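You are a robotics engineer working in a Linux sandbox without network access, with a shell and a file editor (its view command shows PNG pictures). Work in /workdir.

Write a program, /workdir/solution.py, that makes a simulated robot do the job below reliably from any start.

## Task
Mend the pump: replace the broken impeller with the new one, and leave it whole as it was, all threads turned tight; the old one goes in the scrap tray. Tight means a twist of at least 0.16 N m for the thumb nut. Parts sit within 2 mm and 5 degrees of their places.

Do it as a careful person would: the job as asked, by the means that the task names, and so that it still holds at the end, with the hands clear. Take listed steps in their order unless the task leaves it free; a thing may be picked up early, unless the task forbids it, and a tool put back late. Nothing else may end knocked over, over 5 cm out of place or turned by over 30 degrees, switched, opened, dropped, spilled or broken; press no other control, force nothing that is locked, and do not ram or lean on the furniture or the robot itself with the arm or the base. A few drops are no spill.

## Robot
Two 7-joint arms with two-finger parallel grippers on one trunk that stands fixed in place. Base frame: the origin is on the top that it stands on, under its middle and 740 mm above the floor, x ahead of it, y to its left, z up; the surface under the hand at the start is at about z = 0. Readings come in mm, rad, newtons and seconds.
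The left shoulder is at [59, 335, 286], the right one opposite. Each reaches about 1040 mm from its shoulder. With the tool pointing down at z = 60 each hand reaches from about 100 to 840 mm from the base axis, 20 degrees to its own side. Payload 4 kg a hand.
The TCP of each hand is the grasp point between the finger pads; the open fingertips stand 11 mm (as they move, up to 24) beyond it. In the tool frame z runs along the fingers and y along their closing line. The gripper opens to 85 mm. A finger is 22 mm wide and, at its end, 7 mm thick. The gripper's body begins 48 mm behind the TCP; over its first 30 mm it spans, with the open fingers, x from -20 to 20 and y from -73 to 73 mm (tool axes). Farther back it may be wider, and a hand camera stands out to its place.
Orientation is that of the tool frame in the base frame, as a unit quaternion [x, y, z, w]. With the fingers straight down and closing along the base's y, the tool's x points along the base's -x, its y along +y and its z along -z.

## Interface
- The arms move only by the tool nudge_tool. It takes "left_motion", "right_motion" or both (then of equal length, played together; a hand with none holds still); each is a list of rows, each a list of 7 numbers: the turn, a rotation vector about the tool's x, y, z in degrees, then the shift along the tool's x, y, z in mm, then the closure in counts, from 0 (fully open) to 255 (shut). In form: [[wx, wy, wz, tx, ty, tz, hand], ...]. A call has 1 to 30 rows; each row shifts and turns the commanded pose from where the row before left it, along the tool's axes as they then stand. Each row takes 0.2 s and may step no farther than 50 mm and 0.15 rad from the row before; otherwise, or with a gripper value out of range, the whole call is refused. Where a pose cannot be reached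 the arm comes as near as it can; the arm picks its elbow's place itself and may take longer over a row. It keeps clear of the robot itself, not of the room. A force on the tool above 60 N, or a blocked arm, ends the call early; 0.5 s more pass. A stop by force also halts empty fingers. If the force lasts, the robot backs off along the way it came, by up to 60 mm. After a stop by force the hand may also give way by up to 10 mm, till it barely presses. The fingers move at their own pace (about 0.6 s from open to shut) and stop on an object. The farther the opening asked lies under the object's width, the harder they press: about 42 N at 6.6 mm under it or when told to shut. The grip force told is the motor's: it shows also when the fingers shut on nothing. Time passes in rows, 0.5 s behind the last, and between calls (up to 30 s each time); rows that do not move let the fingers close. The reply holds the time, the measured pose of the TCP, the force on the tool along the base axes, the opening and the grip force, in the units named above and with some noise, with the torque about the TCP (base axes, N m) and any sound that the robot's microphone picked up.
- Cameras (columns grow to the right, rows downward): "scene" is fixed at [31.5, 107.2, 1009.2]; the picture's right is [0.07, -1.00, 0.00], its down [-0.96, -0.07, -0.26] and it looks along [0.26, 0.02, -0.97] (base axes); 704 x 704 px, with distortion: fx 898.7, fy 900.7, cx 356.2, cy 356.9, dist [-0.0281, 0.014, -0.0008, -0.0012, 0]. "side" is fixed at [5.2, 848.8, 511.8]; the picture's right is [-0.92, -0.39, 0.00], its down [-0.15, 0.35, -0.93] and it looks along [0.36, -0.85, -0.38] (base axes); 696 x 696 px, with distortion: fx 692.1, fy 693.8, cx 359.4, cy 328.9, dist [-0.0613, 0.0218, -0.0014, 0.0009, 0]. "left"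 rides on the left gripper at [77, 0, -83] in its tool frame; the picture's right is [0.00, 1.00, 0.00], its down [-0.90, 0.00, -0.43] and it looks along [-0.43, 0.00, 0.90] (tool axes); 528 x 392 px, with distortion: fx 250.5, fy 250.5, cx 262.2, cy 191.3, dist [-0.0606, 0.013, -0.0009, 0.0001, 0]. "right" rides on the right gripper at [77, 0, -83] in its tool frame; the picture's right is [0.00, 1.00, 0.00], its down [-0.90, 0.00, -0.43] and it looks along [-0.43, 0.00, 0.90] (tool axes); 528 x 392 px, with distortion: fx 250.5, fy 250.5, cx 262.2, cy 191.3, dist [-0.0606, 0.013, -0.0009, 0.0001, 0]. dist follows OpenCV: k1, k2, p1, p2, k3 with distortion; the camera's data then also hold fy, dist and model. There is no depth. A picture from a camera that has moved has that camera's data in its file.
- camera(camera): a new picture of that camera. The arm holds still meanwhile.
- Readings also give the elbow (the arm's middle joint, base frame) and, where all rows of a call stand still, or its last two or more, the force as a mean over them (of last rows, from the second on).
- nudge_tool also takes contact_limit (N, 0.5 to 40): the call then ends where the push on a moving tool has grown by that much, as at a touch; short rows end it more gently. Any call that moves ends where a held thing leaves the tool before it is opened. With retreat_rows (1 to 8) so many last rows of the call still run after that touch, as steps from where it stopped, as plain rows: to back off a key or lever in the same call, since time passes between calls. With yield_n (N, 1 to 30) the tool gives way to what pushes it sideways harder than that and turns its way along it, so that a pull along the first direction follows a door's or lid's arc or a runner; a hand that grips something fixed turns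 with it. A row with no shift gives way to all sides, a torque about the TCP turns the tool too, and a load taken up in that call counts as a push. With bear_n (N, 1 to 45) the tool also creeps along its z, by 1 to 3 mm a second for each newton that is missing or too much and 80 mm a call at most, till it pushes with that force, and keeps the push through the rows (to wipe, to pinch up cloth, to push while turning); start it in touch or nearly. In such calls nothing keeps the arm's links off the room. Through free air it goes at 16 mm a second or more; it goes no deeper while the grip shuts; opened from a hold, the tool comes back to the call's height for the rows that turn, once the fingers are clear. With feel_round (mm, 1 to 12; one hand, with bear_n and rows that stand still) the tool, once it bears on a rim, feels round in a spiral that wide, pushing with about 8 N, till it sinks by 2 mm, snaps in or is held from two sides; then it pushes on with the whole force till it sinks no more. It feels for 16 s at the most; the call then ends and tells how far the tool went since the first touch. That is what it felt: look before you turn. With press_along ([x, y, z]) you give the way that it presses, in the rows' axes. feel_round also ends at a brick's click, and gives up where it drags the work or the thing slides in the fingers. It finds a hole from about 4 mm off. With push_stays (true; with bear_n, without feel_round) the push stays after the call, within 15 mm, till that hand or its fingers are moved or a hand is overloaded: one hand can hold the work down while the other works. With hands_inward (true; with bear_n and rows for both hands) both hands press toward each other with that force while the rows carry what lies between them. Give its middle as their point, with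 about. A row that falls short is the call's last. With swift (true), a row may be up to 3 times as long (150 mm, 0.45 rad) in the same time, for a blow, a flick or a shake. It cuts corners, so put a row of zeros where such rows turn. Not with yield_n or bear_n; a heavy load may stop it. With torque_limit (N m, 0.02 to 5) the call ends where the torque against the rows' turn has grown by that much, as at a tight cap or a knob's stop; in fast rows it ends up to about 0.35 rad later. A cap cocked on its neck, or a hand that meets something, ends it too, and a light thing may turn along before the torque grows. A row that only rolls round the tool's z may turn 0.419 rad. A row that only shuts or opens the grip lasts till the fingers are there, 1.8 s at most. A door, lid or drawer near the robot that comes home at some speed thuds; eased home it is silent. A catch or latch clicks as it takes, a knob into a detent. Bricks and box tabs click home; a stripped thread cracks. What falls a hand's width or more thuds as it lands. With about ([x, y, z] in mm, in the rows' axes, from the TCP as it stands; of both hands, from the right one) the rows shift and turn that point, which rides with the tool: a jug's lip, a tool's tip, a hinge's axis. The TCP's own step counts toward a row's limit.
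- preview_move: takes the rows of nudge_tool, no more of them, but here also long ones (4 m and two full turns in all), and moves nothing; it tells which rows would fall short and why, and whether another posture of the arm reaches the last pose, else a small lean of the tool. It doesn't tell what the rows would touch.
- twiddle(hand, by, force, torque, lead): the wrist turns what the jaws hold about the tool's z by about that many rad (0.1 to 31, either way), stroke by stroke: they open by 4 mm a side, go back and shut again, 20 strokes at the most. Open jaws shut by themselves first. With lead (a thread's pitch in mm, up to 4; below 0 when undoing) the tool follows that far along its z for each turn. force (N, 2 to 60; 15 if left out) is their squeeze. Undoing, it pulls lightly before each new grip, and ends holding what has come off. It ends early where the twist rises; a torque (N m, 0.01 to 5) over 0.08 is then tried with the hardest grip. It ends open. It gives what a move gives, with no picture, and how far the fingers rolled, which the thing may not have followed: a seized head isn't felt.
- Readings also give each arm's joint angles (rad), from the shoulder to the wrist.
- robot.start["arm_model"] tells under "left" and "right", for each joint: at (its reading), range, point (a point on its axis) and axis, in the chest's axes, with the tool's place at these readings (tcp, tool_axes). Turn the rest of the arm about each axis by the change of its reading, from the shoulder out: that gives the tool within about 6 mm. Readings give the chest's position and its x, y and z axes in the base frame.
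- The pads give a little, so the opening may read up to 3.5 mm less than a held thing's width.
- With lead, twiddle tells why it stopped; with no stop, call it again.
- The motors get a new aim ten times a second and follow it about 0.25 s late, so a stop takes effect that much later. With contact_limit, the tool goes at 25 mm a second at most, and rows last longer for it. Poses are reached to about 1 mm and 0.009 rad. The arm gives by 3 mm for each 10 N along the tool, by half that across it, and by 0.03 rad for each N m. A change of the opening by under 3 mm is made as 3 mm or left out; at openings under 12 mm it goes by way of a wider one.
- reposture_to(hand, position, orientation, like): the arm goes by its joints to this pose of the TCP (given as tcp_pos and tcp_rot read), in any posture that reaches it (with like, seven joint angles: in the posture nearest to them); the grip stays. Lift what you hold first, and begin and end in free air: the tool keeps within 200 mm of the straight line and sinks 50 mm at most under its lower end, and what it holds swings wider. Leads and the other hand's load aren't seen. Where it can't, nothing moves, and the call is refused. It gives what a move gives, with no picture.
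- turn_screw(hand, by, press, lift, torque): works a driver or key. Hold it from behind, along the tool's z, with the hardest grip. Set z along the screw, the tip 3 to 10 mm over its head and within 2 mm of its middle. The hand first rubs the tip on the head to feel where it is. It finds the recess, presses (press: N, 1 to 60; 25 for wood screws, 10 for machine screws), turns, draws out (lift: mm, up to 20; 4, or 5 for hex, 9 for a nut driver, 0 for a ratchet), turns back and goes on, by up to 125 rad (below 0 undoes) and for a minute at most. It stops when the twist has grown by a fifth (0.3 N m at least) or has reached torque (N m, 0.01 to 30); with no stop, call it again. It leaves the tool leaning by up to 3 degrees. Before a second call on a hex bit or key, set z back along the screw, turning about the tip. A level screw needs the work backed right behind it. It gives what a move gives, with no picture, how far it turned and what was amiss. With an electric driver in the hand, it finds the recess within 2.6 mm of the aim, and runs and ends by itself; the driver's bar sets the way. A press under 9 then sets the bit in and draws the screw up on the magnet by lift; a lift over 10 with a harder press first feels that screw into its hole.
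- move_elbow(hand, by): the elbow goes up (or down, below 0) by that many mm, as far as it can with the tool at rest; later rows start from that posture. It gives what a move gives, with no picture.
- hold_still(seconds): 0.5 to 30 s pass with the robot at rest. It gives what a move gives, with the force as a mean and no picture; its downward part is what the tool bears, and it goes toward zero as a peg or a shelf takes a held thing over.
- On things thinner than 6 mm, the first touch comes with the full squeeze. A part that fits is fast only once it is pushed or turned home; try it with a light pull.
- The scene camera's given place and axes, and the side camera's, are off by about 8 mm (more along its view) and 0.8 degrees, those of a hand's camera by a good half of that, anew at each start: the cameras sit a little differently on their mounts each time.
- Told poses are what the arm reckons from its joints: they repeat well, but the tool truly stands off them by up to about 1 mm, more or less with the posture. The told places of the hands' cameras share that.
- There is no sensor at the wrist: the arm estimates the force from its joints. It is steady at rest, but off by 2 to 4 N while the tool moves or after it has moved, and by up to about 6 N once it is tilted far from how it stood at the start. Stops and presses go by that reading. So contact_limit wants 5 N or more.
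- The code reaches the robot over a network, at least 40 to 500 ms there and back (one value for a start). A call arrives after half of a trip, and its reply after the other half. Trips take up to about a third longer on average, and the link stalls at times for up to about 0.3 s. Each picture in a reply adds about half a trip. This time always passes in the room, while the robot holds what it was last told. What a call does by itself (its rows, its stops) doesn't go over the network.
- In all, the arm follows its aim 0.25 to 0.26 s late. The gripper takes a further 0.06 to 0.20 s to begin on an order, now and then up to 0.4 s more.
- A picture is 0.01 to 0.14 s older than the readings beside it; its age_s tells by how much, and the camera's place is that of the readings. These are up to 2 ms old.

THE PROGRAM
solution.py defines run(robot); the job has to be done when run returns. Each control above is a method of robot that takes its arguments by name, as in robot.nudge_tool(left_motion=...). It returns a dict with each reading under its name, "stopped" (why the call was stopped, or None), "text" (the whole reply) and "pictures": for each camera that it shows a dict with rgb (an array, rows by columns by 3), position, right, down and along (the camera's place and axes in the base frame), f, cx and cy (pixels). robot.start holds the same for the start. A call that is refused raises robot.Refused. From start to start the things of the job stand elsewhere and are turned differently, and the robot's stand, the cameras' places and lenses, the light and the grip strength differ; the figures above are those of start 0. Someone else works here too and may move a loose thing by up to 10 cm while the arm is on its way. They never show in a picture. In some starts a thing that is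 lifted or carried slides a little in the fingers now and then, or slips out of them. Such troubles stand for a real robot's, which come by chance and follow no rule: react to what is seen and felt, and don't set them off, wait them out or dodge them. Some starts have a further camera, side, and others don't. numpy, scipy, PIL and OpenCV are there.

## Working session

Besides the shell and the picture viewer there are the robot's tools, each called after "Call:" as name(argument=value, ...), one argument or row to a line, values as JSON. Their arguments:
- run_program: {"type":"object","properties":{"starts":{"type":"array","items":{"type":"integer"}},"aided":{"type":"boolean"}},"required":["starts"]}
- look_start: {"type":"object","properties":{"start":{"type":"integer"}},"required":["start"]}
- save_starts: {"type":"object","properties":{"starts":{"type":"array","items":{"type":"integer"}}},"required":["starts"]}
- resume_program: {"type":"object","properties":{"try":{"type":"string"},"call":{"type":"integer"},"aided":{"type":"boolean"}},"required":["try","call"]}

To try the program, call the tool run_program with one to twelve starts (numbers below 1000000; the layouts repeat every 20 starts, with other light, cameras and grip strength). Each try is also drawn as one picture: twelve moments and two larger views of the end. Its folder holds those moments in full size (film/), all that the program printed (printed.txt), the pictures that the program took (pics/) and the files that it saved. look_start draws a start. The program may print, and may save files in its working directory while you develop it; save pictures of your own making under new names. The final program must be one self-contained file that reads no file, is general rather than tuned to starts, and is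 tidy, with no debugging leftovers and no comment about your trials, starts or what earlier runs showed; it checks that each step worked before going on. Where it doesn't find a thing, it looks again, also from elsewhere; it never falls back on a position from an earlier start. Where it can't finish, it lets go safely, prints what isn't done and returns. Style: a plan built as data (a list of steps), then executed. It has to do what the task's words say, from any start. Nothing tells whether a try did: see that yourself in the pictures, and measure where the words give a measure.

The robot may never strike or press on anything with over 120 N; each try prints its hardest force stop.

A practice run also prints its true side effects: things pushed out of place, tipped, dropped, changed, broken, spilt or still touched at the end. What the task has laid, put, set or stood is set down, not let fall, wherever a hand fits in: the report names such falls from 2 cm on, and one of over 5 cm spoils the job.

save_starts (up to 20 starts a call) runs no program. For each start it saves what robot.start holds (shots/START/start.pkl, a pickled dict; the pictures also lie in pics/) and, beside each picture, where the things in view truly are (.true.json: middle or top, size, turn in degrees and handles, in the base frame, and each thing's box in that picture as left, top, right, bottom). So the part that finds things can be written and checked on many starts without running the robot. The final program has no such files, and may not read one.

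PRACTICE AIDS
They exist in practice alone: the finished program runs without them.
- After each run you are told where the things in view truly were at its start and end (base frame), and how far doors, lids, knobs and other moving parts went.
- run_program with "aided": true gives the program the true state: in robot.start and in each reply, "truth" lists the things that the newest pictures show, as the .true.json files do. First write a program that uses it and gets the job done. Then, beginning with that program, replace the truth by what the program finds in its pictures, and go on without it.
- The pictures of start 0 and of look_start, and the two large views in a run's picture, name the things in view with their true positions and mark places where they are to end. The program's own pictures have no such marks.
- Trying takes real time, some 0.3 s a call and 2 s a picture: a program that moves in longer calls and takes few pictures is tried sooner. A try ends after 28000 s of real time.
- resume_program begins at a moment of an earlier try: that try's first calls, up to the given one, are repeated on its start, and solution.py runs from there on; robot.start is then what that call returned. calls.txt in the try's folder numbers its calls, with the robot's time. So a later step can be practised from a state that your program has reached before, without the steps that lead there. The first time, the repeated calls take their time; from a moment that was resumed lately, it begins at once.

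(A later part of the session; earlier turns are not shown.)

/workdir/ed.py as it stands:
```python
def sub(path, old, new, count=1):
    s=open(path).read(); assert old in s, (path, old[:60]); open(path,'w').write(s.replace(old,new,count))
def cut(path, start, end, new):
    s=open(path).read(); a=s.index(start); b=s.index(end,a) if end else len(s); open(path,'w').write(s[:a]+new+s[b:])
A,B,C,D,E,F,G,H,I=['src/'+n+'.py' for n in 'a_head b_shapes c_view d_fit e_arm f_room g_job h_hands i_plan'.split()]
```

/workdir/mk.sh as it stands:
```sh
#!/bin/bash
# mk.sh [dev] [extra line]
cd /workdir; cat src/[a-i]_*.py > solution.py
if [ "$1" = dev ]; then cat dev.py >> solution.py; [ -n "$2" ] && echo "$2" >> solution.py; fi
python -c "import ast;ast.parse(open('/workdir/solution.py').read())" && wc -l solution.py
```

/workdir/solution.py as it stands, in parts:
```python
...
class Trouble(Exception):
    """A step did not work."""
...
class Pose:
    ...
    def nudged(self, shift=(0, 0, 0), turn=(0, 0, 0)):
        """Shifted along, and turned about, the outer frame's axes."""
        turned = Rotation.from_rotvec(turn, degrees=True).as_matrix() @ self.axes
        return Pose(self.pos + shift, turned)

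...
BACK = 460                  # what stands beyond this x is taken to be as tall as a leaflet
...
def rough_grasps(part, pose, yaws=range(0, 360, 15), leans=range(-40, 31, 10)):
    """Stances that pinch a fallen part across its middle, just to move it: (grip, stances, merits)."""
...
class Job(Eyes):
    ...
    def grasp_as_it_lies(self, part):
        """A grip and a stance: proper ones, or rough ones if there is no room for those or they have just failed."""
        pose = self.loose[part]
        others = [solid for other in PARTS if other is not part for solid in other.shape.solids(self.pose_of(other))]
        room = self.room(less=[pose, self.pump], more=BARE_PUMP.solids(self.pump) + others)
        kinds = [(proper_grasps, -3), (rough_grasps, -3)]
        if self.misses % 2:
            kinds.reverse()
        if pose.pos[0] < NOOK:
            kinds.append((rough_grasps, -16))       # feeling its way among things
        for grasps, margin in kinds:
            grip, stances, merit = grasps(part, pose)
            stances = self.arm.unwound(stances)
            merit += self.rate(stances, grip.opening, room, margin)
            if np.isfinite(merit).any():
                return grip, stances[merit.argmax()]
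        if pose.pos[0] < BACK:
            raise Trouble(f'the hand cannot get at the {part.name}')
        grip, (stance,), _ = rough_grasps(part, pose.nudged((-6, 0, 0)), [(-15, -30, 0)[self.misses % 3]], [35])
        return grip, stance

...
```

View /workdir/v/a.png

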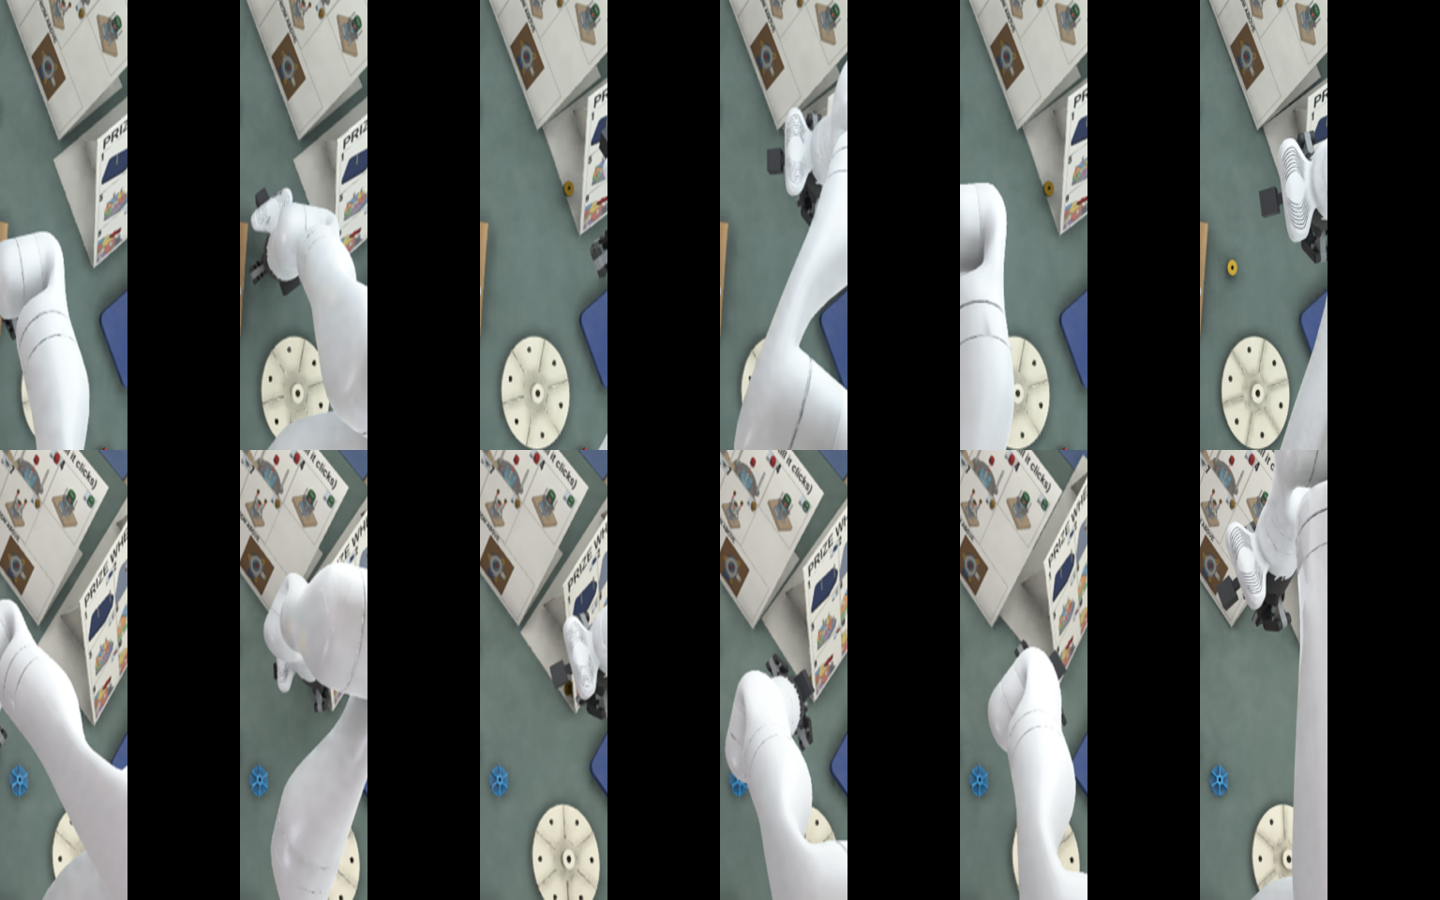

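```bash
cd /workdir; python - <<'E'
from ed import *
sub(H, """        if pose.pos[0] < BACK:
            raise Trouble(f'the hand cannot get at the {part.name}')
        grip, (stance,), _ = rough_grasps(part, pose.nudged((-6, 0, 0)), [(-15, -30, 0)[self.misses % 3]], [35])
""", """        if pose.pos[0] < BACK or self.misses:       # one reach into a nook, no more: it may shove things
            raise Trouble(f'the hand cannot get at the {part.name}')
        grip, (stance,), _ = rough_grasps(part, pose.nudged((-6, 0, 0)), yaws=[-15], leans=[35])
""")
E
./mk.sh && python -m py_compile solution.py && awk 'length>120' solution.py; python -m pyflakes solution.py 2>&1 | head; grep -n -i -E "truth|pickle|open\(['\"]|trial|start [0-9]|debug" solution.py; cp solution.py /tmp/solution_077.py; rm -rf /tmp/src_077; cp -r src /tmp/src_077; sed -n '/def grasp_as_it_lies/,/def gather/p' solution.py
```

```text
1751 solution.py
python3.13: No module named pyflakes
    def grasp_as_it_lies(self, part):
        """A grip and a stance: proper ones, or rough ones if there is no room for those or they have just failed."""
        pose = self.loose[part]
        others = [solid for other in PARTS if other is not part for solid in other.shape.solids(self.pose_of(other))]
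        room = self.room(less=[pose, self.pump], more=BARE_PUMP.solids(self.pump) + others)
        kinds = [(proper_grasps, -3), (rough_grasps, -3)]
        if self.misses % 2:
            kinds.reverse()
        if pose.pos[0] < NOOK:
            kinds.append((rough_grasps, -16))       # feeling its way among things
        for grasps, margin in kinds:
            grip, stances, merit = grasps(part, pose)
            stances = self.arm.unwound(stances)
            merit += self.rate(stances, grip.opening, room, margin)
            if np.isfinite(merit).any():
                return grip, stances[merit.argmax()]
        if pose.pos[0] < BACK or self.misses:       # one reach into a nook, no more: it may shove things
            raise Trouble(f'the hand cannot get at the {part.name}')
        grip, (stance,), _ = rough_grasps(part, pose.nudged((-6, 0, 0)), yaws=[-15], leans=[35])
        return grip, stance

    def gather(self, part):
```

Call:
run_program(
  starts=[319,320,321,322,323,324,325,326,327,328,329,330],
)

```text
start 319: the program ran to its end; ended at 1707 s after 841 calls; force stops 0; side effects: none; picture: runs/077_start319/film.png
truly, at the start (base frame, mm): pump motor middle [238.0, -91.0, 61.0], turned -87.0 degrees; new impeller middle [388.0, -56.0, 8.0], turned 111.0 degrees; coin trap middle [238.0, -91.0, 86.0], turned -87.0 degrees; pump housing middle [239.0, -107.0, 97.0], turned -87.0 degrees; clamp ring middle [237.0, -79.0, 116.0], turned -87.0 degrees; lock cap middle [238.0, -91.0, 94.0], turned -87.0 degrees; thumb nut middle [283.0, -114.0, 123.0], turned -87.0 degrees; thumb nut middle [235.0, -40.0, 123.0], turned -87.0 degrees; thumb nut middle [195.0, -119.0, 123.0], turned -87.0 degrees; broken impeller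 middle [238.0, -91.0, 79.0], turned -87.0 degrees; scrap tray top [257.0, 62.0, 4.0], turned -96.0 degrees; pump leaflet middle [589.0, 140.0, 133.0], turned -90.0 degrees; wheel disc middle [290.0, -395.0, 16.0], turned 14.0 degrees; crown middle [415.0, 190.0, 9.0], turned -90.0 degrees; wheel stand middle [531.0, -410.0, 50.0], turned 0.0 degrees; pointer post middle [450.0, -530.0, 30.0], turned 0.0 degrees
truly, at the end (base frame, mm): pump motor middle [238.0, -91.0, 61.0], turned -86.0 degrees; new impeller middle [238.0, -91.0, 79.0], turned 93.0 degrees; pump housing middle [239.0, -107.0, 96.0], turned -86.0 degrees; clamp ring middle [238.0, -79.0, 116.0], turned -87.0 degrees; lock cap middle [238.0, -91.0, 94.0], turned -106.0 degrees; thumb nut middle [284.0, -114.0, 123.0], turned 57.0 degrees; thumb nut middle [235.0, -40.0, 123.0], turned 77.0 degrees; thumb nut middle [195.0, -119.0, 123.0], turned 95.0 degrees; broken impeller middle [256.0, 63.0, 12.0], turned -105.0 degrees; scrap tray top [257.0, 62.0, 4.0], turned -96.0 degrees; scrap tray middle [257.0, 62.0, 11.0], turned -96.0 degrees; small tier middle [310.0, 195.0, 12.0], turned -90.0 degrees; fountain base middle [337.0, 490.0, 40.0], turned -90.0 degrees; switch knob middle [220.0, 215.0, 9.0], turned -20.0 degrees; crown middle [415.0, 190.0, 9.0], turned -90.0 degrees; medium tier middle [253.0, 320.0, 13.0], turned -90.0 degrees
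Could not screw on thumb nut 2: thumb nut 2 has not run down
The pump is mended.

start 320: the program ran to its end; ended at 1972 s after 941 calls; force stops 0; side effects: none; picture: runs/077_start320/film.png
truly, at the start (base frame, mm): pump motor middle [275.0, 33.0, 61.0], turned -75.0 degrees; new impeller middle [408.0, -134.0, 8.0], turned -175.0 degrees; coin trap middle [275.0, 33.0, 86.0], turned -75.0 degrees; pump housing middle [279.0, 17.0, 97.0], turned -75.0 degrees; clamp ring middle [272.0, 44.0, 116.0], turned -75.0 degrees; lock cap middle [275.0, 33.0, 94.0], turned -75.0 degrees; thumb nut middle [324.0, 20.0, 123.0], turned -75.0 degrees; thumb nut middle [262.0, 83.0, 123.0], turned -75.0 degrees; thumb nut middle [239.0, -3.0, 123.0], turned -75.0 degrees; broken impeller middle [275.0, 33.0, 79.0], turned -75.0 degrees; scrap tray top [285.0, 196.0, 4.0], turned -89.0 degrees; prize wheel leaflet middle [675.0, -87.0, 133.0], turned 0.0 degrees; wheel stand middle [531.0, -310.0, 50.0], turned 0.0 degrees; wheel disc middle [290.0, -295.0, 16.0], turned 14.0 degrees; scrap tray middle [285.0, 196.0, 11.0], turned -89.0 degrees; small tier middle [310.0, 295.0, 12.0], turned -90.0 degrees
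truly, at the end (base frame, mm): pump motor middle [270.0, 33.0, 61.0], turned -75.0 degrees; new impeller middle [270.0, 33.0, 79.0], turned 106.0 degrees; coin trap middle [270.0, 34.0, 86.0], turned -76.0 degrees; pump housing middle [274.0, 18.0, 96.0], turned -74.0 degrees; clamp ring middle [267.0, 45.0, 116.0], turned -75.0 degrees; lock cap middle [270.0, 33.0, 94.0], turned -75.0 degrees; thumb nut middle [320.0, 20.0, 123.0], turned -132.0 degrees; thumb nut middle [257.0, 82.0, 123.0], turned 103.0 degrees; thumb nut middle [234.0, -3.0, 123.0], turned 68.0 degrees; broken impeller middle [284.0, 196.0, 12.0], turned -105.0 degrees; scrap tray top [286.0, 196.0, 4.0], turned -89.0 degrees; scrap tray middle [286.0, 196.0, 11.0], turned -89.0 degrees; medium tier middle [253.0, 420.0, 13.0], turned -90.0 degrees; wheel disc middle [290.0, -295.0, 16.0], turned 14.0 degrees; large tier middle [400.0, 410.0, 13.0], turned -90.0 degrees; fountain base middle [338.0, 590.0, 40.0], turned -90.0 degrees
Could not screw on thumb nut 1: the fingers are empty
The pump is mended.

start 321: the program ran to its end; ended at 1891 s after 862 calls; force stops 0; side effects: none; picture: runs/077_start321/film.png
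truly, at the start (base frame, mm): pump motor middle [321.0, -49.0, 61.0], turned -98.0 degrees; new impeller middle [123.0, -39.0, 8.0], turned 101.0 degrees; coin trap middle [321.0, -49.0, 86.0], turned -98.0 degrees; pump housing middle [318.0, -65.0, 97.0], turned -98.0 degrees; clamp ring middle [322.0, -38.0, 116.0], turned -98.0 degrees; lock cap middle [321.0, -49.0, 94.0], turned -98.0 degrees; thumb nut middle [361.0, -80.0, 123.0], turned -98.0 degrees; thumb nut middle [328.0, 2.0, 123.0], turned -98.0 degrees; thumb nut middle [273.0, -68.0, 123.0], turned -98.0 degrees; broken impeller middle [321.0, -49.0, 79.0], turned -98.0 degrees; scrap tray top [112.0, 148.0, 4.0], turned -101.0 degrees; pump leaflet middle [589.0, 240.0, 133.0], turned -90.0 degrees; crown middle [415.0, 290.0, 9.0], turned -90.0 degrees; small tier middle [310.0, 295.0, 12.0], turned -90.0 degrees; prize wheel leaflet middle [675.0, -86.0, 133.0], turned 0.0 degrees; wheel disc middle [290.0, -295.0, 16.0], turned 14.0 degrees
truly, at the end (base frame, mm): pump motor middle [321.0, -48.0, 61.0], turned -98.0 degrees; new impeller middle [322.0, -48.0, 79.0], turned 141.0 degrees; coin trap middle [321.0, -48.0, 86.0], turned -98.0 degrees; pump housing middle [319.0, -64.0, 96.0], turned -98.0 degrees; clamp ring middle [324.0, -36.0, 116.0], turned -98.0 degrees; lock cap middle [321.0, -48.0, 94.0], turned -98.0 degrees; thumb nut middle [361.0, -80.0, 123.0], turned 59.0 degrees; thumb nut middle [329.0, 2.0, 123.0], turned 79.0 degrees; thumb nut middle [274.0, -67.0, 123.0], turned 75.0 degrees; broken impeller middle [111.0, 149.0, 12.0], turned -105.0 degrees; scrap tray top [112.0, 148.0, 4.0], turned -101.0 degrees; scrap tray middle [112.0, 148.0, 11.0], turned -101.0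 degrees; medium tier middle [253.0, 420.0, 13.0], turned -90.0 degrees; wheel disc middle [290.0, -295.0, 16.0], turned 14.0 degrees; large tier middle [400.0, 410.0, 13.0], turned -90.0 degrees; fountain base middle [337.0, 590.0, 40.0], turned -90.0 degrees
The pump is mended.

start 322: the program ran to its end; ended at 2215 s after 1021 calls; force stops 0; side effects: none; picture: runs/077_start322/film.png
truly, at the start (base frame, mm): pump motor middle [330.0, 22.0, 61.0], turned -101.0 degrees; new impeller middle [136.0, -58.0, 8.0], turned 5.0 degrees; pump housing middle [327.0, 6.0, 97.0], turned -101.0 degrees; clamp ring middle [332.0, 34.0, 116.0], turned -101.0 degrees; lock cap middle [330.0, 22.0, 94.0], turned -101.0 degrees; thumb nut middle [369.0, -11.0, 123.0], turned -101.0 degrees; thumb nut middle [340.0, 73.0, 123.0], turned -101.0 degrees; thumb nut middle [282.0, 6.0, 123.0], turned -101.0 degrees; broken impeller middle [330.0, 22.0, 79.0], turned -101.0 degrees; scrap tray top [155.0, 62.0, 4.0], turned 11.0 degrees; pump leaflet middle [589.0, 240.0, 133.0], turned -90.0 degrees; crown middle [415.0, 290.0, 9.0], turned -90.0 degrees; large tier middle [400.0, 410.0, 13.0], turned -90.0 degrees; small tier middle [310.0, 295.0, 12.0], turned -90.0 degrees; feeder leaflet middle [791.0, 420.0, 133.0], turned 90.0 degrees; switch knob middle [220.0, 315.0, 9.0], turned -20.0 degrees
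truly, at the end (base frame, mm): pump motor middle [330.0, 23.0, 61.0], turned -101.0 degrees; new impeller middle [330.0, 23.0, 79.0], turned 19.0 degrees; pump housing middle [327.0, 7.0, 96.0], turned -101.0 degrees; clamp ring middle [332.0, 34.0, 116.0], turned -101.0 degrees; lock cap middle [330.0, 23.0, 94.0], turned 121.0 degrees; thumb nut middle [368.0, -11.0, 123.0], turned 55.0 degrees; thumb nut middle [339.0, 73.0, 123.0], turned 70.0 degrees; thumb nut middle [281.0, 6.0, 123.0], turned 50.0 degrees; broken impeller middle [156.0, 62.0, 12.0], turned 180.0 degrees; scrap tray top [155.0, 62.0, 4.0], turned 11.0 degrees; scrap tray middle [155.0, 62.0, 11.0], turned 11.0 degrees; medium tier middle [253.0, 420.0, 13.0], turned -90.0 degrees; wheel disc middle [290.0, -295.0, 16.0], turned 14.0 degrees; fountain base middle [338.0, 590.0, 40.0], turned -90.0 degrees; large tier middle [400.0, 410.0, 13.0], turned -90.0 degrees; switch knob middle [220.0, 315.0, 9.0], turned -20.0 degrees
Could not put on the lock cap: the fingers are empty
Could not put on the clamp ring: the fingers are empty
The pump is mended.

start 323: the program ran to its end; ended at 1945 s after 856 calls; force stops 0; side effects: none; picture: runs/077_start323/film.png
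truly, at the start (base frame, mm): pump motor middle [274.0, -107.0, 61.0], turned -84.0 degrees; new impeller middle [424.0, -211.0, 8.0], turned 3.0 degrees; coin trap middle [274.0, -107.0, 86.0], turned -84.0 degrees; pump housing middle [276.0, -123.0, 97.0], turned -84.0 degrees; clamp ring middle [273.0, -95.0, 116.0], turned -84.0 degrees; lock cap middle [274.0, -107.0, 94.0], turned -84.0 degrees; thumb nut middle [321.0, -128.0, 123.0], turned -84.0 degrees; thumb nut middle [269.0, -56.0, 123.0], turned -84.0 degrees; thumb nut middle [233.0, -136.0, 123.0], turned -84.0 degrees; broken impeller middle [274.0, -107.0, 79.0], turned -84.0 degrees; scrap tray top [227.0, 66.0, 4.0], turned -83.0 degrees; pump leaflet middle [589.0, 140.0, 133.0], turned -90.0 degrees; crown middle [415.0, 190.0, 9.0], turned -90.0 degrees; wheel disc middle [290.0, -395.0, 16.0], turned 14.0 degrees; prize wheel leaflet middle [675.0, -187.0, 133.0], turned 0.0 degrees; small tier middle [310.0, 195.0, 12.0], turned -90.0 degrees
truly, at the end (base frame, mm): pump motor middle [275.0, -106.0, 61.0], turned -84.0 degrees; new impeller middle [275.0, -107.0, 79.0], turned 36.0 degrees; pump housing middle [277.0, -123.0, 96.0], turned -84.0 degrees; clamp ring middle [274.0, -95.0, 116.0], turned -84.0 degrees; lock cap middle [275.0, -106.0, 94.0], turned -84.0 degrees; thumb nut middle [322.0, -127.0, 123.0], turned 70.0 degrees; thumb nut middle [270.0, -55.0, 123.0], turned 78.0 degrees; thumb nut middle [234.0, -136.0, 123.0], turned -112.0 degrees; broken impeller middle [227.0, 67.0, 12.0], turned -105.0 degrees; scrap tray top [227.0, 66.0, 4.0], turned -83.0 degrees; scrap tray middle [227.0, 66.0, 11.0], turned -83.0 degrees; small tier middle [310.0, 195.0, 12.0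], turned -90.0 degrees; fountain base middle [338.0, 490.0, 40.0], turned -90.0 degrees; auger middle [230.0, 640.0, 79.0], turned -70.0 degrees; switch knob middle [220.0, 215.0, 9.0], turned -20.0 degrees; crown middle [415.0, 190.0, 9.0], turned -90.0 degrees
The pump is mended.

start 324: the program ran to its end; ended at 1873 s after 810 calls; force stops 0; side effects: none; picture: runs/077_start324/film.png
truly, at the start (base frame, mm): pump motor middle [202.0, -82.0, 61.0], turned -121.0 degrees; new impeller middle [361.0, -227.0, 8.0], turned -19.0 degrees; pump housing middle [193.0, -96.0, 97.0], turned -121.0 degrees; clamp ring middle [208.0, -72.0, 116.0], turned -121.0 degrees; lock cap middle [202.0, -82.0, 94.0], turned -121.0 degrees; thumb nut middle [226.0, -127.0, 123.0], turned -121.0 degrees; thumb nut middle [228.0, -39.0, 123.0], turned -121.0 degrees; thumb nut middle [151.0, -81.0, 123.0], turned -121.0 degrees; broken impeller middle [202.0, -82.0, 79.0], turned -121.0 degrees; scrap tray top [191.0, 122.0, 4.0], turned -85.0 degrees; pump leaflet middle [589.0, 140.0, 133.0], turned -90.0 degrees; wheel disc middle [290.0, -395.0, 16.0], turned 14.0 degrees; prize wheel leaflet middle [675.0, -187.0, 133.0], turned 0.0 degrees; pointer post middle [450.0, -530.0, 30.0], turned 0.0 degrees; wheel stand middle [531.0, -410.0, 50.0], turned 0.0 degrees; pointer middle [325.0, -530.0, 5.0], turned 6.0 degrees
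truly, at the end (base frame, mm): pump motor middle [203.0, -81.0, 61.0], turned -121.0 degrees; new impeller middle [202.0, -81.0, 79.0], turned -2.0 degrees; pump housing middle [193.0, -95.0, 96.0], turned -121.0 degrees; clamp ring middle [208.0, -71.0, 116.0], turned -121.0 degrees; lock cap middle [203.0, -81.0, 94.0], turned -121.0 degrees; thumb nut middle [227.0, -126.0, 123.0], turned 40.0 degrees; thumb nut middle [229.0, -37.0, 123.0], turned 62.0 degrees; thumb nut middle [152.0, -81.0, 123.0], turned 51.0 degrees; broken impeller middle [191.0, 123.0, 12.0], turned -90.0 degrees; scrap tray top [191.0, 122.0, 4.0], turned -85.0 degrees; scrap tray middle [191.0, 122.0, 11.0], turned -85.0 degrees; small tier middle [310.0, 195.0, 12.0], turned -90.0 degrees; fountain base middle [338.0, 490.0, 40.0], turned -90.0 degrees; switch knob middle [220.0, 215.0, 9.0], turned -20.0 degrees; crown middle [415.0, 190.0, 9.0], turned -90.0 degrees; medium tier middle [253.0, 320.0, 13.0], turned -90.0 degrees
The pump is mended.

start 325: the program ran to its end; ended at 2058 s after 824 calls; force stops 0; side effects: none; picture: runs/077_start325/film.png
truly, at the start (base frame, mm): pump motor middle [205.0, -52.0, 61.0], turned -125.0 degrees; new impeller middle [364.0, 153.0, 8.0], turned 129.0 degrees; coin trap middle [205.0, -52.0, 86.0], turned -125.0 degrees; pump housing middle [195.0, -66.0, 97.0], turned -125.0 degrees; clamp ring middle [211.0, -43.0, 116.0], turned -125.0 degrees; lock cap middle [205.0, -52.0, 94.0], turned -125.0 degrees; thumb nut middle [226.0, -99.0, 123.0], turned -125.0 degrees; thumb nut middle [234.0, -11.0, 123.0], turned -125.0 degrees; thumb nut middle [154.0, -47.0, 123.0], turned -125.0 degrees; broken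 impeller middle [205.0, -52.0, 79.0], turned -125.0 degrees; scrap tray top [242.0, 147.0, 4.0], turned -17.0 degrees; wheel stand middle [531.0, -310.0, 50.0], turned 0.0 degrees; scrap tray middle [242.0, 147.0, 11.0], turned -17.0 degrees; pointer post middle [450.0, -430.0, 30.0], turned 0.0 degrees; pump leaflet middle [589.0, 240.0, 133.0], turned -90.0 degrees; crown middle [415.0, 290.0, 9.0], turned -90.0 degrees
truly, at the end (base frame, mm): pump motor middle [205.0, -53.0, 61.0], turned -125.0 degrees; new impeller middle [205.0, -53.0, 79.0], turned 114.0 degrees; coin trap middle [205.0, -52.0, 86.0], turned -125.0 degrees; pump housing middle [195.0, -65.0, 96.0], turned -125.0 degrees; clamp ring middle [211.0, -43.0, 116.0], turned -125.0 degrees; lock cap middle [205.0, -53.0, 94.0], turned -125.0 degrees; thumb nut middle [226.0, -99.0, 123.0], turned 27.0 degrees; thumb nut middle [234.0, -11.0, 123.0], turned 41.0 degrees; thumb nut middle [154.0, -48.0, 123.0], turned 56.0 degrees; broken impeller middle [241.0, 147.0, 12.0], turned -75.0 degrees; scrap tray top [242.0, 147.0, 4.0], turned -17.0 degrees; scrap tray middle [242.0, 147.0, 11.0], turned -17.0 degrees; medium tier middle [253.0, 420.0, 13.0], turned -90.0 degrees; wheel disc middle [290.0, -295.0, 16.0], turned 14.0 degrees; large tier middle [400.0, 410.0, 13.0], turned -90.0 degrees; fountain base middle [338.0, 590.0, 40.0], turned -90.0 degrees
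The pump is mended.

start 326: the program ran to its end; ended at 1854 s after 839 calls; force stops 0; side effects: none; picture: runs/077_start326/film.png
truly, at the start (base frame, mm): pump motor middle [171.0, -6.0, 61.0], turned -120.0 degrees; new impeller middle [312.0, -222.0, 8.0], turned 69.0 degrees; pump housing middle [162.0, -20.0, 97.0], turned -120.0 degrees; clamp ring middle [176.0, 4.0, 116.0], turned -120.0 degrees; lock cap middle [171.0, -6.0, 94.0], turned -120.0 degrees; thumb nut middle [196.0, -50.0, 123.0], turned -120.0 degrees; thumb nut middle [196.0, 38.0, 123.0], turned -120.0 degrees; thumb nut middle [120.0, -6.0, 123.0], turned -120.0 degrees; broken impeller middle [171.0, -6.0, 79.0], turned -120.0 degrees; scrap tray top [351.0, 55.0, 4.0], turned 81.0 degrees; prize wheel leaflet middle [675.0, -187.0, 133.0], turned 0.0 degrees; wheel stand middle [531.0, -410.0, 50.0], turned 0.0 degrees; pump leaflet middle [589.0, 140.0, 133.0], turned -90.0 degrees; scrap tray middle [351.0, 55.0, 11.0], turned 81.0 degrees; small tier middle [310.0, 195.0, 12.0], turned -90.0 degrees; crown middle [415.0, 190.0, 9.0], turned -90.0 degrees
truly, at the end (base frame, mm): pump motor middle [173.0, -4.0, 61.0], turned -119.0 degrees; new impeller middle [173.0, -4.0, 79.0], turned 121.0 degrees; coin trap middle [173.0, -4.0, 86.0], turned -119.0 degrees; pump housing middle [165.0, -18.0, 96.0], turned -119.0 degrees; clamp ring middle [179.0, 7.0, 116.0], turned -119.0 degrees; lock cap middle [173.0, -4.0, 94.0], turned -119.0 degrees; thumb nut middle [200.0, -48.0, 123.0], turned -57.0 degrees; thumb nut middle [197.0, 41.0, 123.0], turned 20.0 degrees; thumb nut middle [122.0, -5.0, 124.0], turned 132.0 degrees; broken impeller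 middle [351.0, 55.0, 12.0], turned -120.0 degrees; scrap tray top [351.0, 55.0, 4.0], turned 81.0 degrees; scrap tray middle [351.0, 55.0, 11.0], turned 81.0 degrees; small tier middle [310.0, 195.0, 12.0], turned -90.0 degrees; fountain base middle [338.0, 490.0, 40.0], turned -90.0 degrees; switch knob middle [220.0, 215.0, 9.0], turned -20.0 degrees; crown middle [415.0, 190.0, 9.0], turned -90.0 degrees
The pump is mended.

start 327: the program ran to its end; ended at 1753 s after 851 calls; force stops 0; side effects: none; picture: runs/077_start327/film.png
truly, at the start (base frame, mm): pump motor middle [187.0, -55.0, 61.0], turned -85.0 degrees; new impeller middle [264.0, -204.0, 8.0], turned 101.0 degrees; pump housing middle [189.0, -72.0, 97.0], turned -85.0 degrees; clamp ring middle [186.0, -44.0, 116.0], turned -85.0 degrees; lock cap middle [187.0, -55.0, 94.0], turned -85.0 degrees; thumb nut middle [234.0, -77.0, 123.0], turned -85.0 degrees; thumb nut middle [183.0, -5.0, 123.0], turned -85.0 degrees; thumb nut middle [146.0, -85.0, 123.0], turned -85.0 degrees; broken impeller middle [187.0, -55.0, 79.0], turned -85.0 degrees; scrap tray top [345.0, 28.0, 4.0], turned -90.0 degrees; wheel stand middle [531.0, -410.0, 50.0], turned 0.0 degrees; pointer post middle [450.0, -530.0, 30.0], turned 0.0 degrees; wheel disc middle [290.0, -395.0, 16.0], turned 14.0 degrees; pump leaflet middle [589.0, 140.0, 133.0], turned -90.0 degrees; scrap tray middle [345.0, 28.0, 11.0], turned -90.0 degrees; pointer middle [325.0, -530.0, 5.0], turned 6.0 degrees
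truly, at the end (base frame, mm): pump motor middle [188.0, -54.0, 61.0], turned -85.0 degrees; new impeller middle [189.0, -53.0, 79.0], turned 97.0 degrees; pump housing middle [191.0, -69.0, 96.0], turned -84.0 degrees; clamp ring middle [188.0, -42.0, 116.0], turned -85.0 degrees; lock cap middle [188.0, -54.0, 94.0], turned -83.0 degrees; thumb nut middle [235.0, -75.0, 123.0], turned 59.0 degrees; thumb nut middle [184.0, -3.0, 123.0], turned 93.0 degrees; thumb nut middle [147.0, -83.0, 123.0], turned 85.0 degrees; broken impeller middle [345.0, 29.0, 12.0], turned -121.0 degrees; scrap tray top [345.0, 28.0, 4.0], turned -90.0 degrees; scrap tray middle [345.0, 28.0, 11.0], turned -90.0 degrees; small tier middle [310.0, 195.0, 12.0], turned -90.0 degrees; fountain base middle [338.0, 490.0, 40.0], turned -90.0 degrees; switch knob middle [220.0, 215.0, 9.0], turned -20.0 degrees; crown middle [415.0, 190.0, 9.0], turned -90.0 degrees; medium tier middle [253.0, 320.0, 13.0], turned -90.0 degrees
The pump is mended.

start 328: the program ran to its end; ended at 1838 s after 824 calls; force stops 0; side effects: none; picture: runs/077_start328/film.png
truly, at the start (base frame, mm): pump motor middle [227.0, -105.0, 61.0], turned -99.0 degrees; new impeller middle [385.0, -158.0, 8.0], turned -17.0 degrees; pump housing middle [224.0, -122.0, 97.0], turned -99.0 degrees; clamp ring middle [228.0, -94.0, 116.0], turned -99.0 degrees; lock cap middle [227.0, -105.0, 94.0], turned -99.0 degrees; thumb nut middle [266.0, -137.0, 123.0], turned -99.0 degrees; thumb nut middle [235.0, -55.0, 123.0], turned -99.0 degrees; thumb nut middle [179.0, -124.0, 123.0], turned -99.0 degrees; broken impeller middle [227.0, -105.0, 79.0], turned -99.0 degrees; scrap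 tray top [268.0, 78.0, 4.0], turned -96.0 degrees; pump leaflet middle [589.0, 140.0, 133.0], turned -90.0 degrees; prize wheel leaflet middle [675.0, -186.0, 133.0], turned 0.0 degrees; wheel stand middle [531.0, -410.0, 50.0], turned 0.0 degrees; crown middle [415.0, 190.0, 9.0], turned -90.0 degrees; pointer post middle [450.0, -530.0, 30.0], turned 0.0 degrees; pointer nut middle [580.0, -530.0, 10.0], turned 0.0 degrees
truly, at the end (base frame, mm): pump motor middle [226.0, -104.0, 61.0], turned -99.0 degrees; new impeller middle [226.0, -104.0, 79.0], turned -39.0 degrees; pump housing middle [223.0, -119.0, 96.0], turned -99.0 degrees; clamp ring middle [227.0, -92.0, 116.0], turned -99.0 degrees; lock cap middle [226.0, -104.0, 94.0], turned -99.0 degrees; thumb nut middle [265.0, -136.0, 123.0], turned 47.0 degrees; thumb nut middle [234.0, -54.0, 123.0], turned 66.0 degrees; thumb nut middle [178.0, -122.0, 123.0], turned 84.0 degrees; broken impeller middle [268.0, 79.0, 12.0], turned -105.0 degrees; scrap tray top [268.0, 78.0, 4.0], turned -96.0 degrees; scrap tray middle [268.0, 78.0, 11.0], turned -96.0 degrees; small tier middle [310.0, 195.0, 12.0], turned -90.0 degrees; fountain base middle [337.0, 490.0, 40.0], turned -90.0 degrees; auger middle [230.0, 640.0, 79.0], turned -70.0 degrees; switch knob middle [220.0, 215.0, 9.0], turned -20.0 degrees; crown middle [415.0, 190.0, 9.0], turned -90.0 degrees
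The pump is mended.

start 329: the program ran to its end; ended at 1734 s after 814 calls; force stops 0; side effects: none; picture: runs/077_start329/film.png
truly, at the start (base frame, mm): pump motor middle [245.0, 5.0, 61.0], turned -93.0 degrees; new impeller middle [281.0, -181.0, 8.0], turned -164.0 degrees; coin trap middle [245.0, 5.0, 86.0], turned -93.0 degrees; pump housing middle [244.0, -11.0, 97.0], turned -93.0 degrees; clamp ring middle [246.0, 17.0, 116.0], turned -93.0 degrees; lock cap middle [245.0, 5.0, 94.0], turned -93.0 degrees; thumb nut middle [287.0, -23.0, 123.0], turned -93.0 degrees; thumb nut middle [248.0, 56.0, 123.0], turned -93.0 degrees; thumb nut middle [199.0, -18.0, 123.0], turned -93.0 degrees; broken impeller middle [245.0, 5.0, 79.0], turned -93.0 degrees; scrap tray top [182.0, 157.0, 4.0], turned -96.0 degrees; prize wheel leaflet middle [675.0, -136.0, 133.0], turned 0.0 degrees; small tier middle [310.0, 245.0, 12.0], turned -90.0 degrees; pump leaflet middle [589.0, 190.0, 133.0], turned -90.0 degrees; crown middle [415.0, 240.0, 9.0], turned -90.0 degrees; switch knob middle [220.0, 265.0, 9.0], turned -20.0 degrees
truly, at the end (base frame, mm): pump motor middle [245.0, 7.0, 61.0], turned -94.0 degrees; new impeller middle [245.0, 7.0, 79.0], turned -152.0 degrees; coin trap middle [245.0, 7.0, 86.0], turned -94.0 degrees; pump housing middle [243.0, -9.0, 96.0], turned -94.0 degrees; clamp ring middle [246.0, 19.0, 116.0], turned -94.0 degrees; lock cap middle [245.0, 7.0, 94.0], turned -94.0 degrees; thumb nut middle [287.0, -22.0, 123.0], turned 55.0 degrees; thumb nut middle [248.0, 57.0, 123.0], turned 77.0 degrees; thumb nut middle [199.0, -16.0, 123.0], turned 85.0 degrees; broken impeller middle [182.0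, 158.0, 12.0], turned -105.0 degrees; scrap tray top [182.0, 157.0, 4.0], turned -96.0 degrees; scrap tray middle [182.0, 157.0, 11.0], turned -96.0 degrees; fountain base middle [337.0, 540.0, 40.0], turned -90.0 degrees; medium tier middle [253.0, 370.0, 13.0], turned -90.0 degrees; small tier middle [310.0, 245.0, 12.0], turned -90.0 degrees; large tier middle [400.0, 360.0, 13.0], turned -90.0 degrees
The pump is mended.

start 330: the program ran to its end; ended at 1897 s after 893 calls; force stops 0; side effects: none; picture: runs/077_start330/film.png
truly, at the start (base frame, mm): pump motor middle [282.0, -60.0, 61.0], turned -78.0 degrees; new impeller middle [142.0, -153.0, 8.0], turned 59.0 degrees; coin trap middle [282.0, -60.0, 86.0], turned -78.0 degrees; pump housing middle [285.0, -76.0, 97.0], turned -78.0 degrees; clamp ring middle [279.0, -49.0, 116.0], turned -78.0 degrees; lock cap middle [282.0, -60.0, 94.0], turned -78.0 degrees; thumb nut middle [330.0, -76.0, 123.0], turned -78.0 degrees; thumb nut middle [271.0, -10.0, 123.0], turned -78.0 degrees; thumb nut middle [244.0, -94.0, 123.0], turned -78.0 degrees; broken impeller middle [282.0, -60.0, 79.0], turned -78.0 degrees; scrap tray top [255.0, 100.0, 4.0], turned -90.0 degrees; prize wheel leaflet middle [675.0, -187.0, 133.0], turned 0.0 degrees; wheel stand middle [531.0, -410.0, 50.0], turned 0.0 degrees; pump leaflet middle [589.0, 140.0, 133.0], turned -90.0 degrees; crown middle [415.0, 190.0, 9.0], turned -90.0 degrees; small tier middle [310.0, 195.0, 12.0], turned -90.0 degrees
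truly, at the end (base frame, mm): pump motor middle [284.0, -61.0, 61.0], turned -79.0 degrees; new impeller middle [283.0, -61.0, 79.0], turned 41.0 degrees; coin trap middle [284.0, -61.0, 86.0], turned -79.0 degrees; pump housing middle [287.0, -77.0, 96.0], turned -79.0 degrees; clamp ring middle [282.0, -50.0, 116.0], turned -79.0 degrees; lock cap middle [284.0, -61.0, 94.0], turned -79.0 degrees; thumb nut middle [332.0, -77.0, 123.0], turned 76.0 degrees; thumb nut middle [274.0, -11.0, 123.0], turned 93.0 degrees; thumb nut middle [245.0, -94.0, 123.0], turned 91.0 degrees; broken impeller middle [255.0, 99.0, 12.0], turned -105.0 degrees; scrap tray top [255.0, 100.0, 4.0], turned -90.0 degrees; scrap tray middle [255.0, 100.0, 11.0], turned -90.0 degrees; small tier middle [310.0, 195.0, 12.0], turned -90.0 degrees; fountain base middle [338.0, 490.0, 40.0], turned -90.0 degrees; switch knob middle [220.0, 215.0, 9.0], turned -20.0 degrees; crown middle [415.0, 190.0, 9.0], turned -90.0 degrees
Could not take off the clamp ring: the fingers are empty
The pump is mended.
```

```bash
cd /workdir; tail -45 runs/077_start326/calls.txt | cut -c1-230
```

```text
795 1762.4 s twiddle
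796 1764.0 s nudge_tool
797 1765.3 s nudge_tool
798 1770.1 s nudge_tool
799 1771.4 s nudge_tool
800 1775.4 s nudge_tool
801 1775.6 s camera
802 1777.1 s nudge_tool
803 1779.4 s nudge_tool
804 1779.6 s camera
805 1780.8 s nudge_tool
806 1781.7 s nudge_tool
807 1782.7 s nudge_tool
808 1783.6 s nudge_tool
809 1786.3 s nudge_tool
810 1799.2 s twiddle
811 1800.8 s nudge_tool
812 1802.2 s nudge_tool
813 1804.7 s nudge_tool
814 1805.8 s nudge_tool
815 1808.2 s nudge_tool
816 1808.4 s camera
817 1809.8 s nudge_tool
818 1811.9 s nudge_tool
819 1812.1 s camera
820 1813.3 s nudge_tool
821 1814.2 s nudge_tool
822 1815.2 s nudge_tool
823 1816.0 s nudge_tool
824 1818.7 s nudge_tool
825 1831.7 s twiddle
826 1833.3 s nudge_tool
827 1834.6 s nudge_tool
828 1839.7 s nudge_tool
829 1840.8 s nudge_tool
830 1843.2 s nudge_tool
831 1843.4 s camera
832 1845.0 s nudge_tool
833 1845.2 s camera
834 1846.9 s nudge_tool
835 1847.1 s camera
836 1849.8 s nudge_tool
837 1850.0 s camera
838 1850.5 s camera
839 1854.2 s nudge_tool
```

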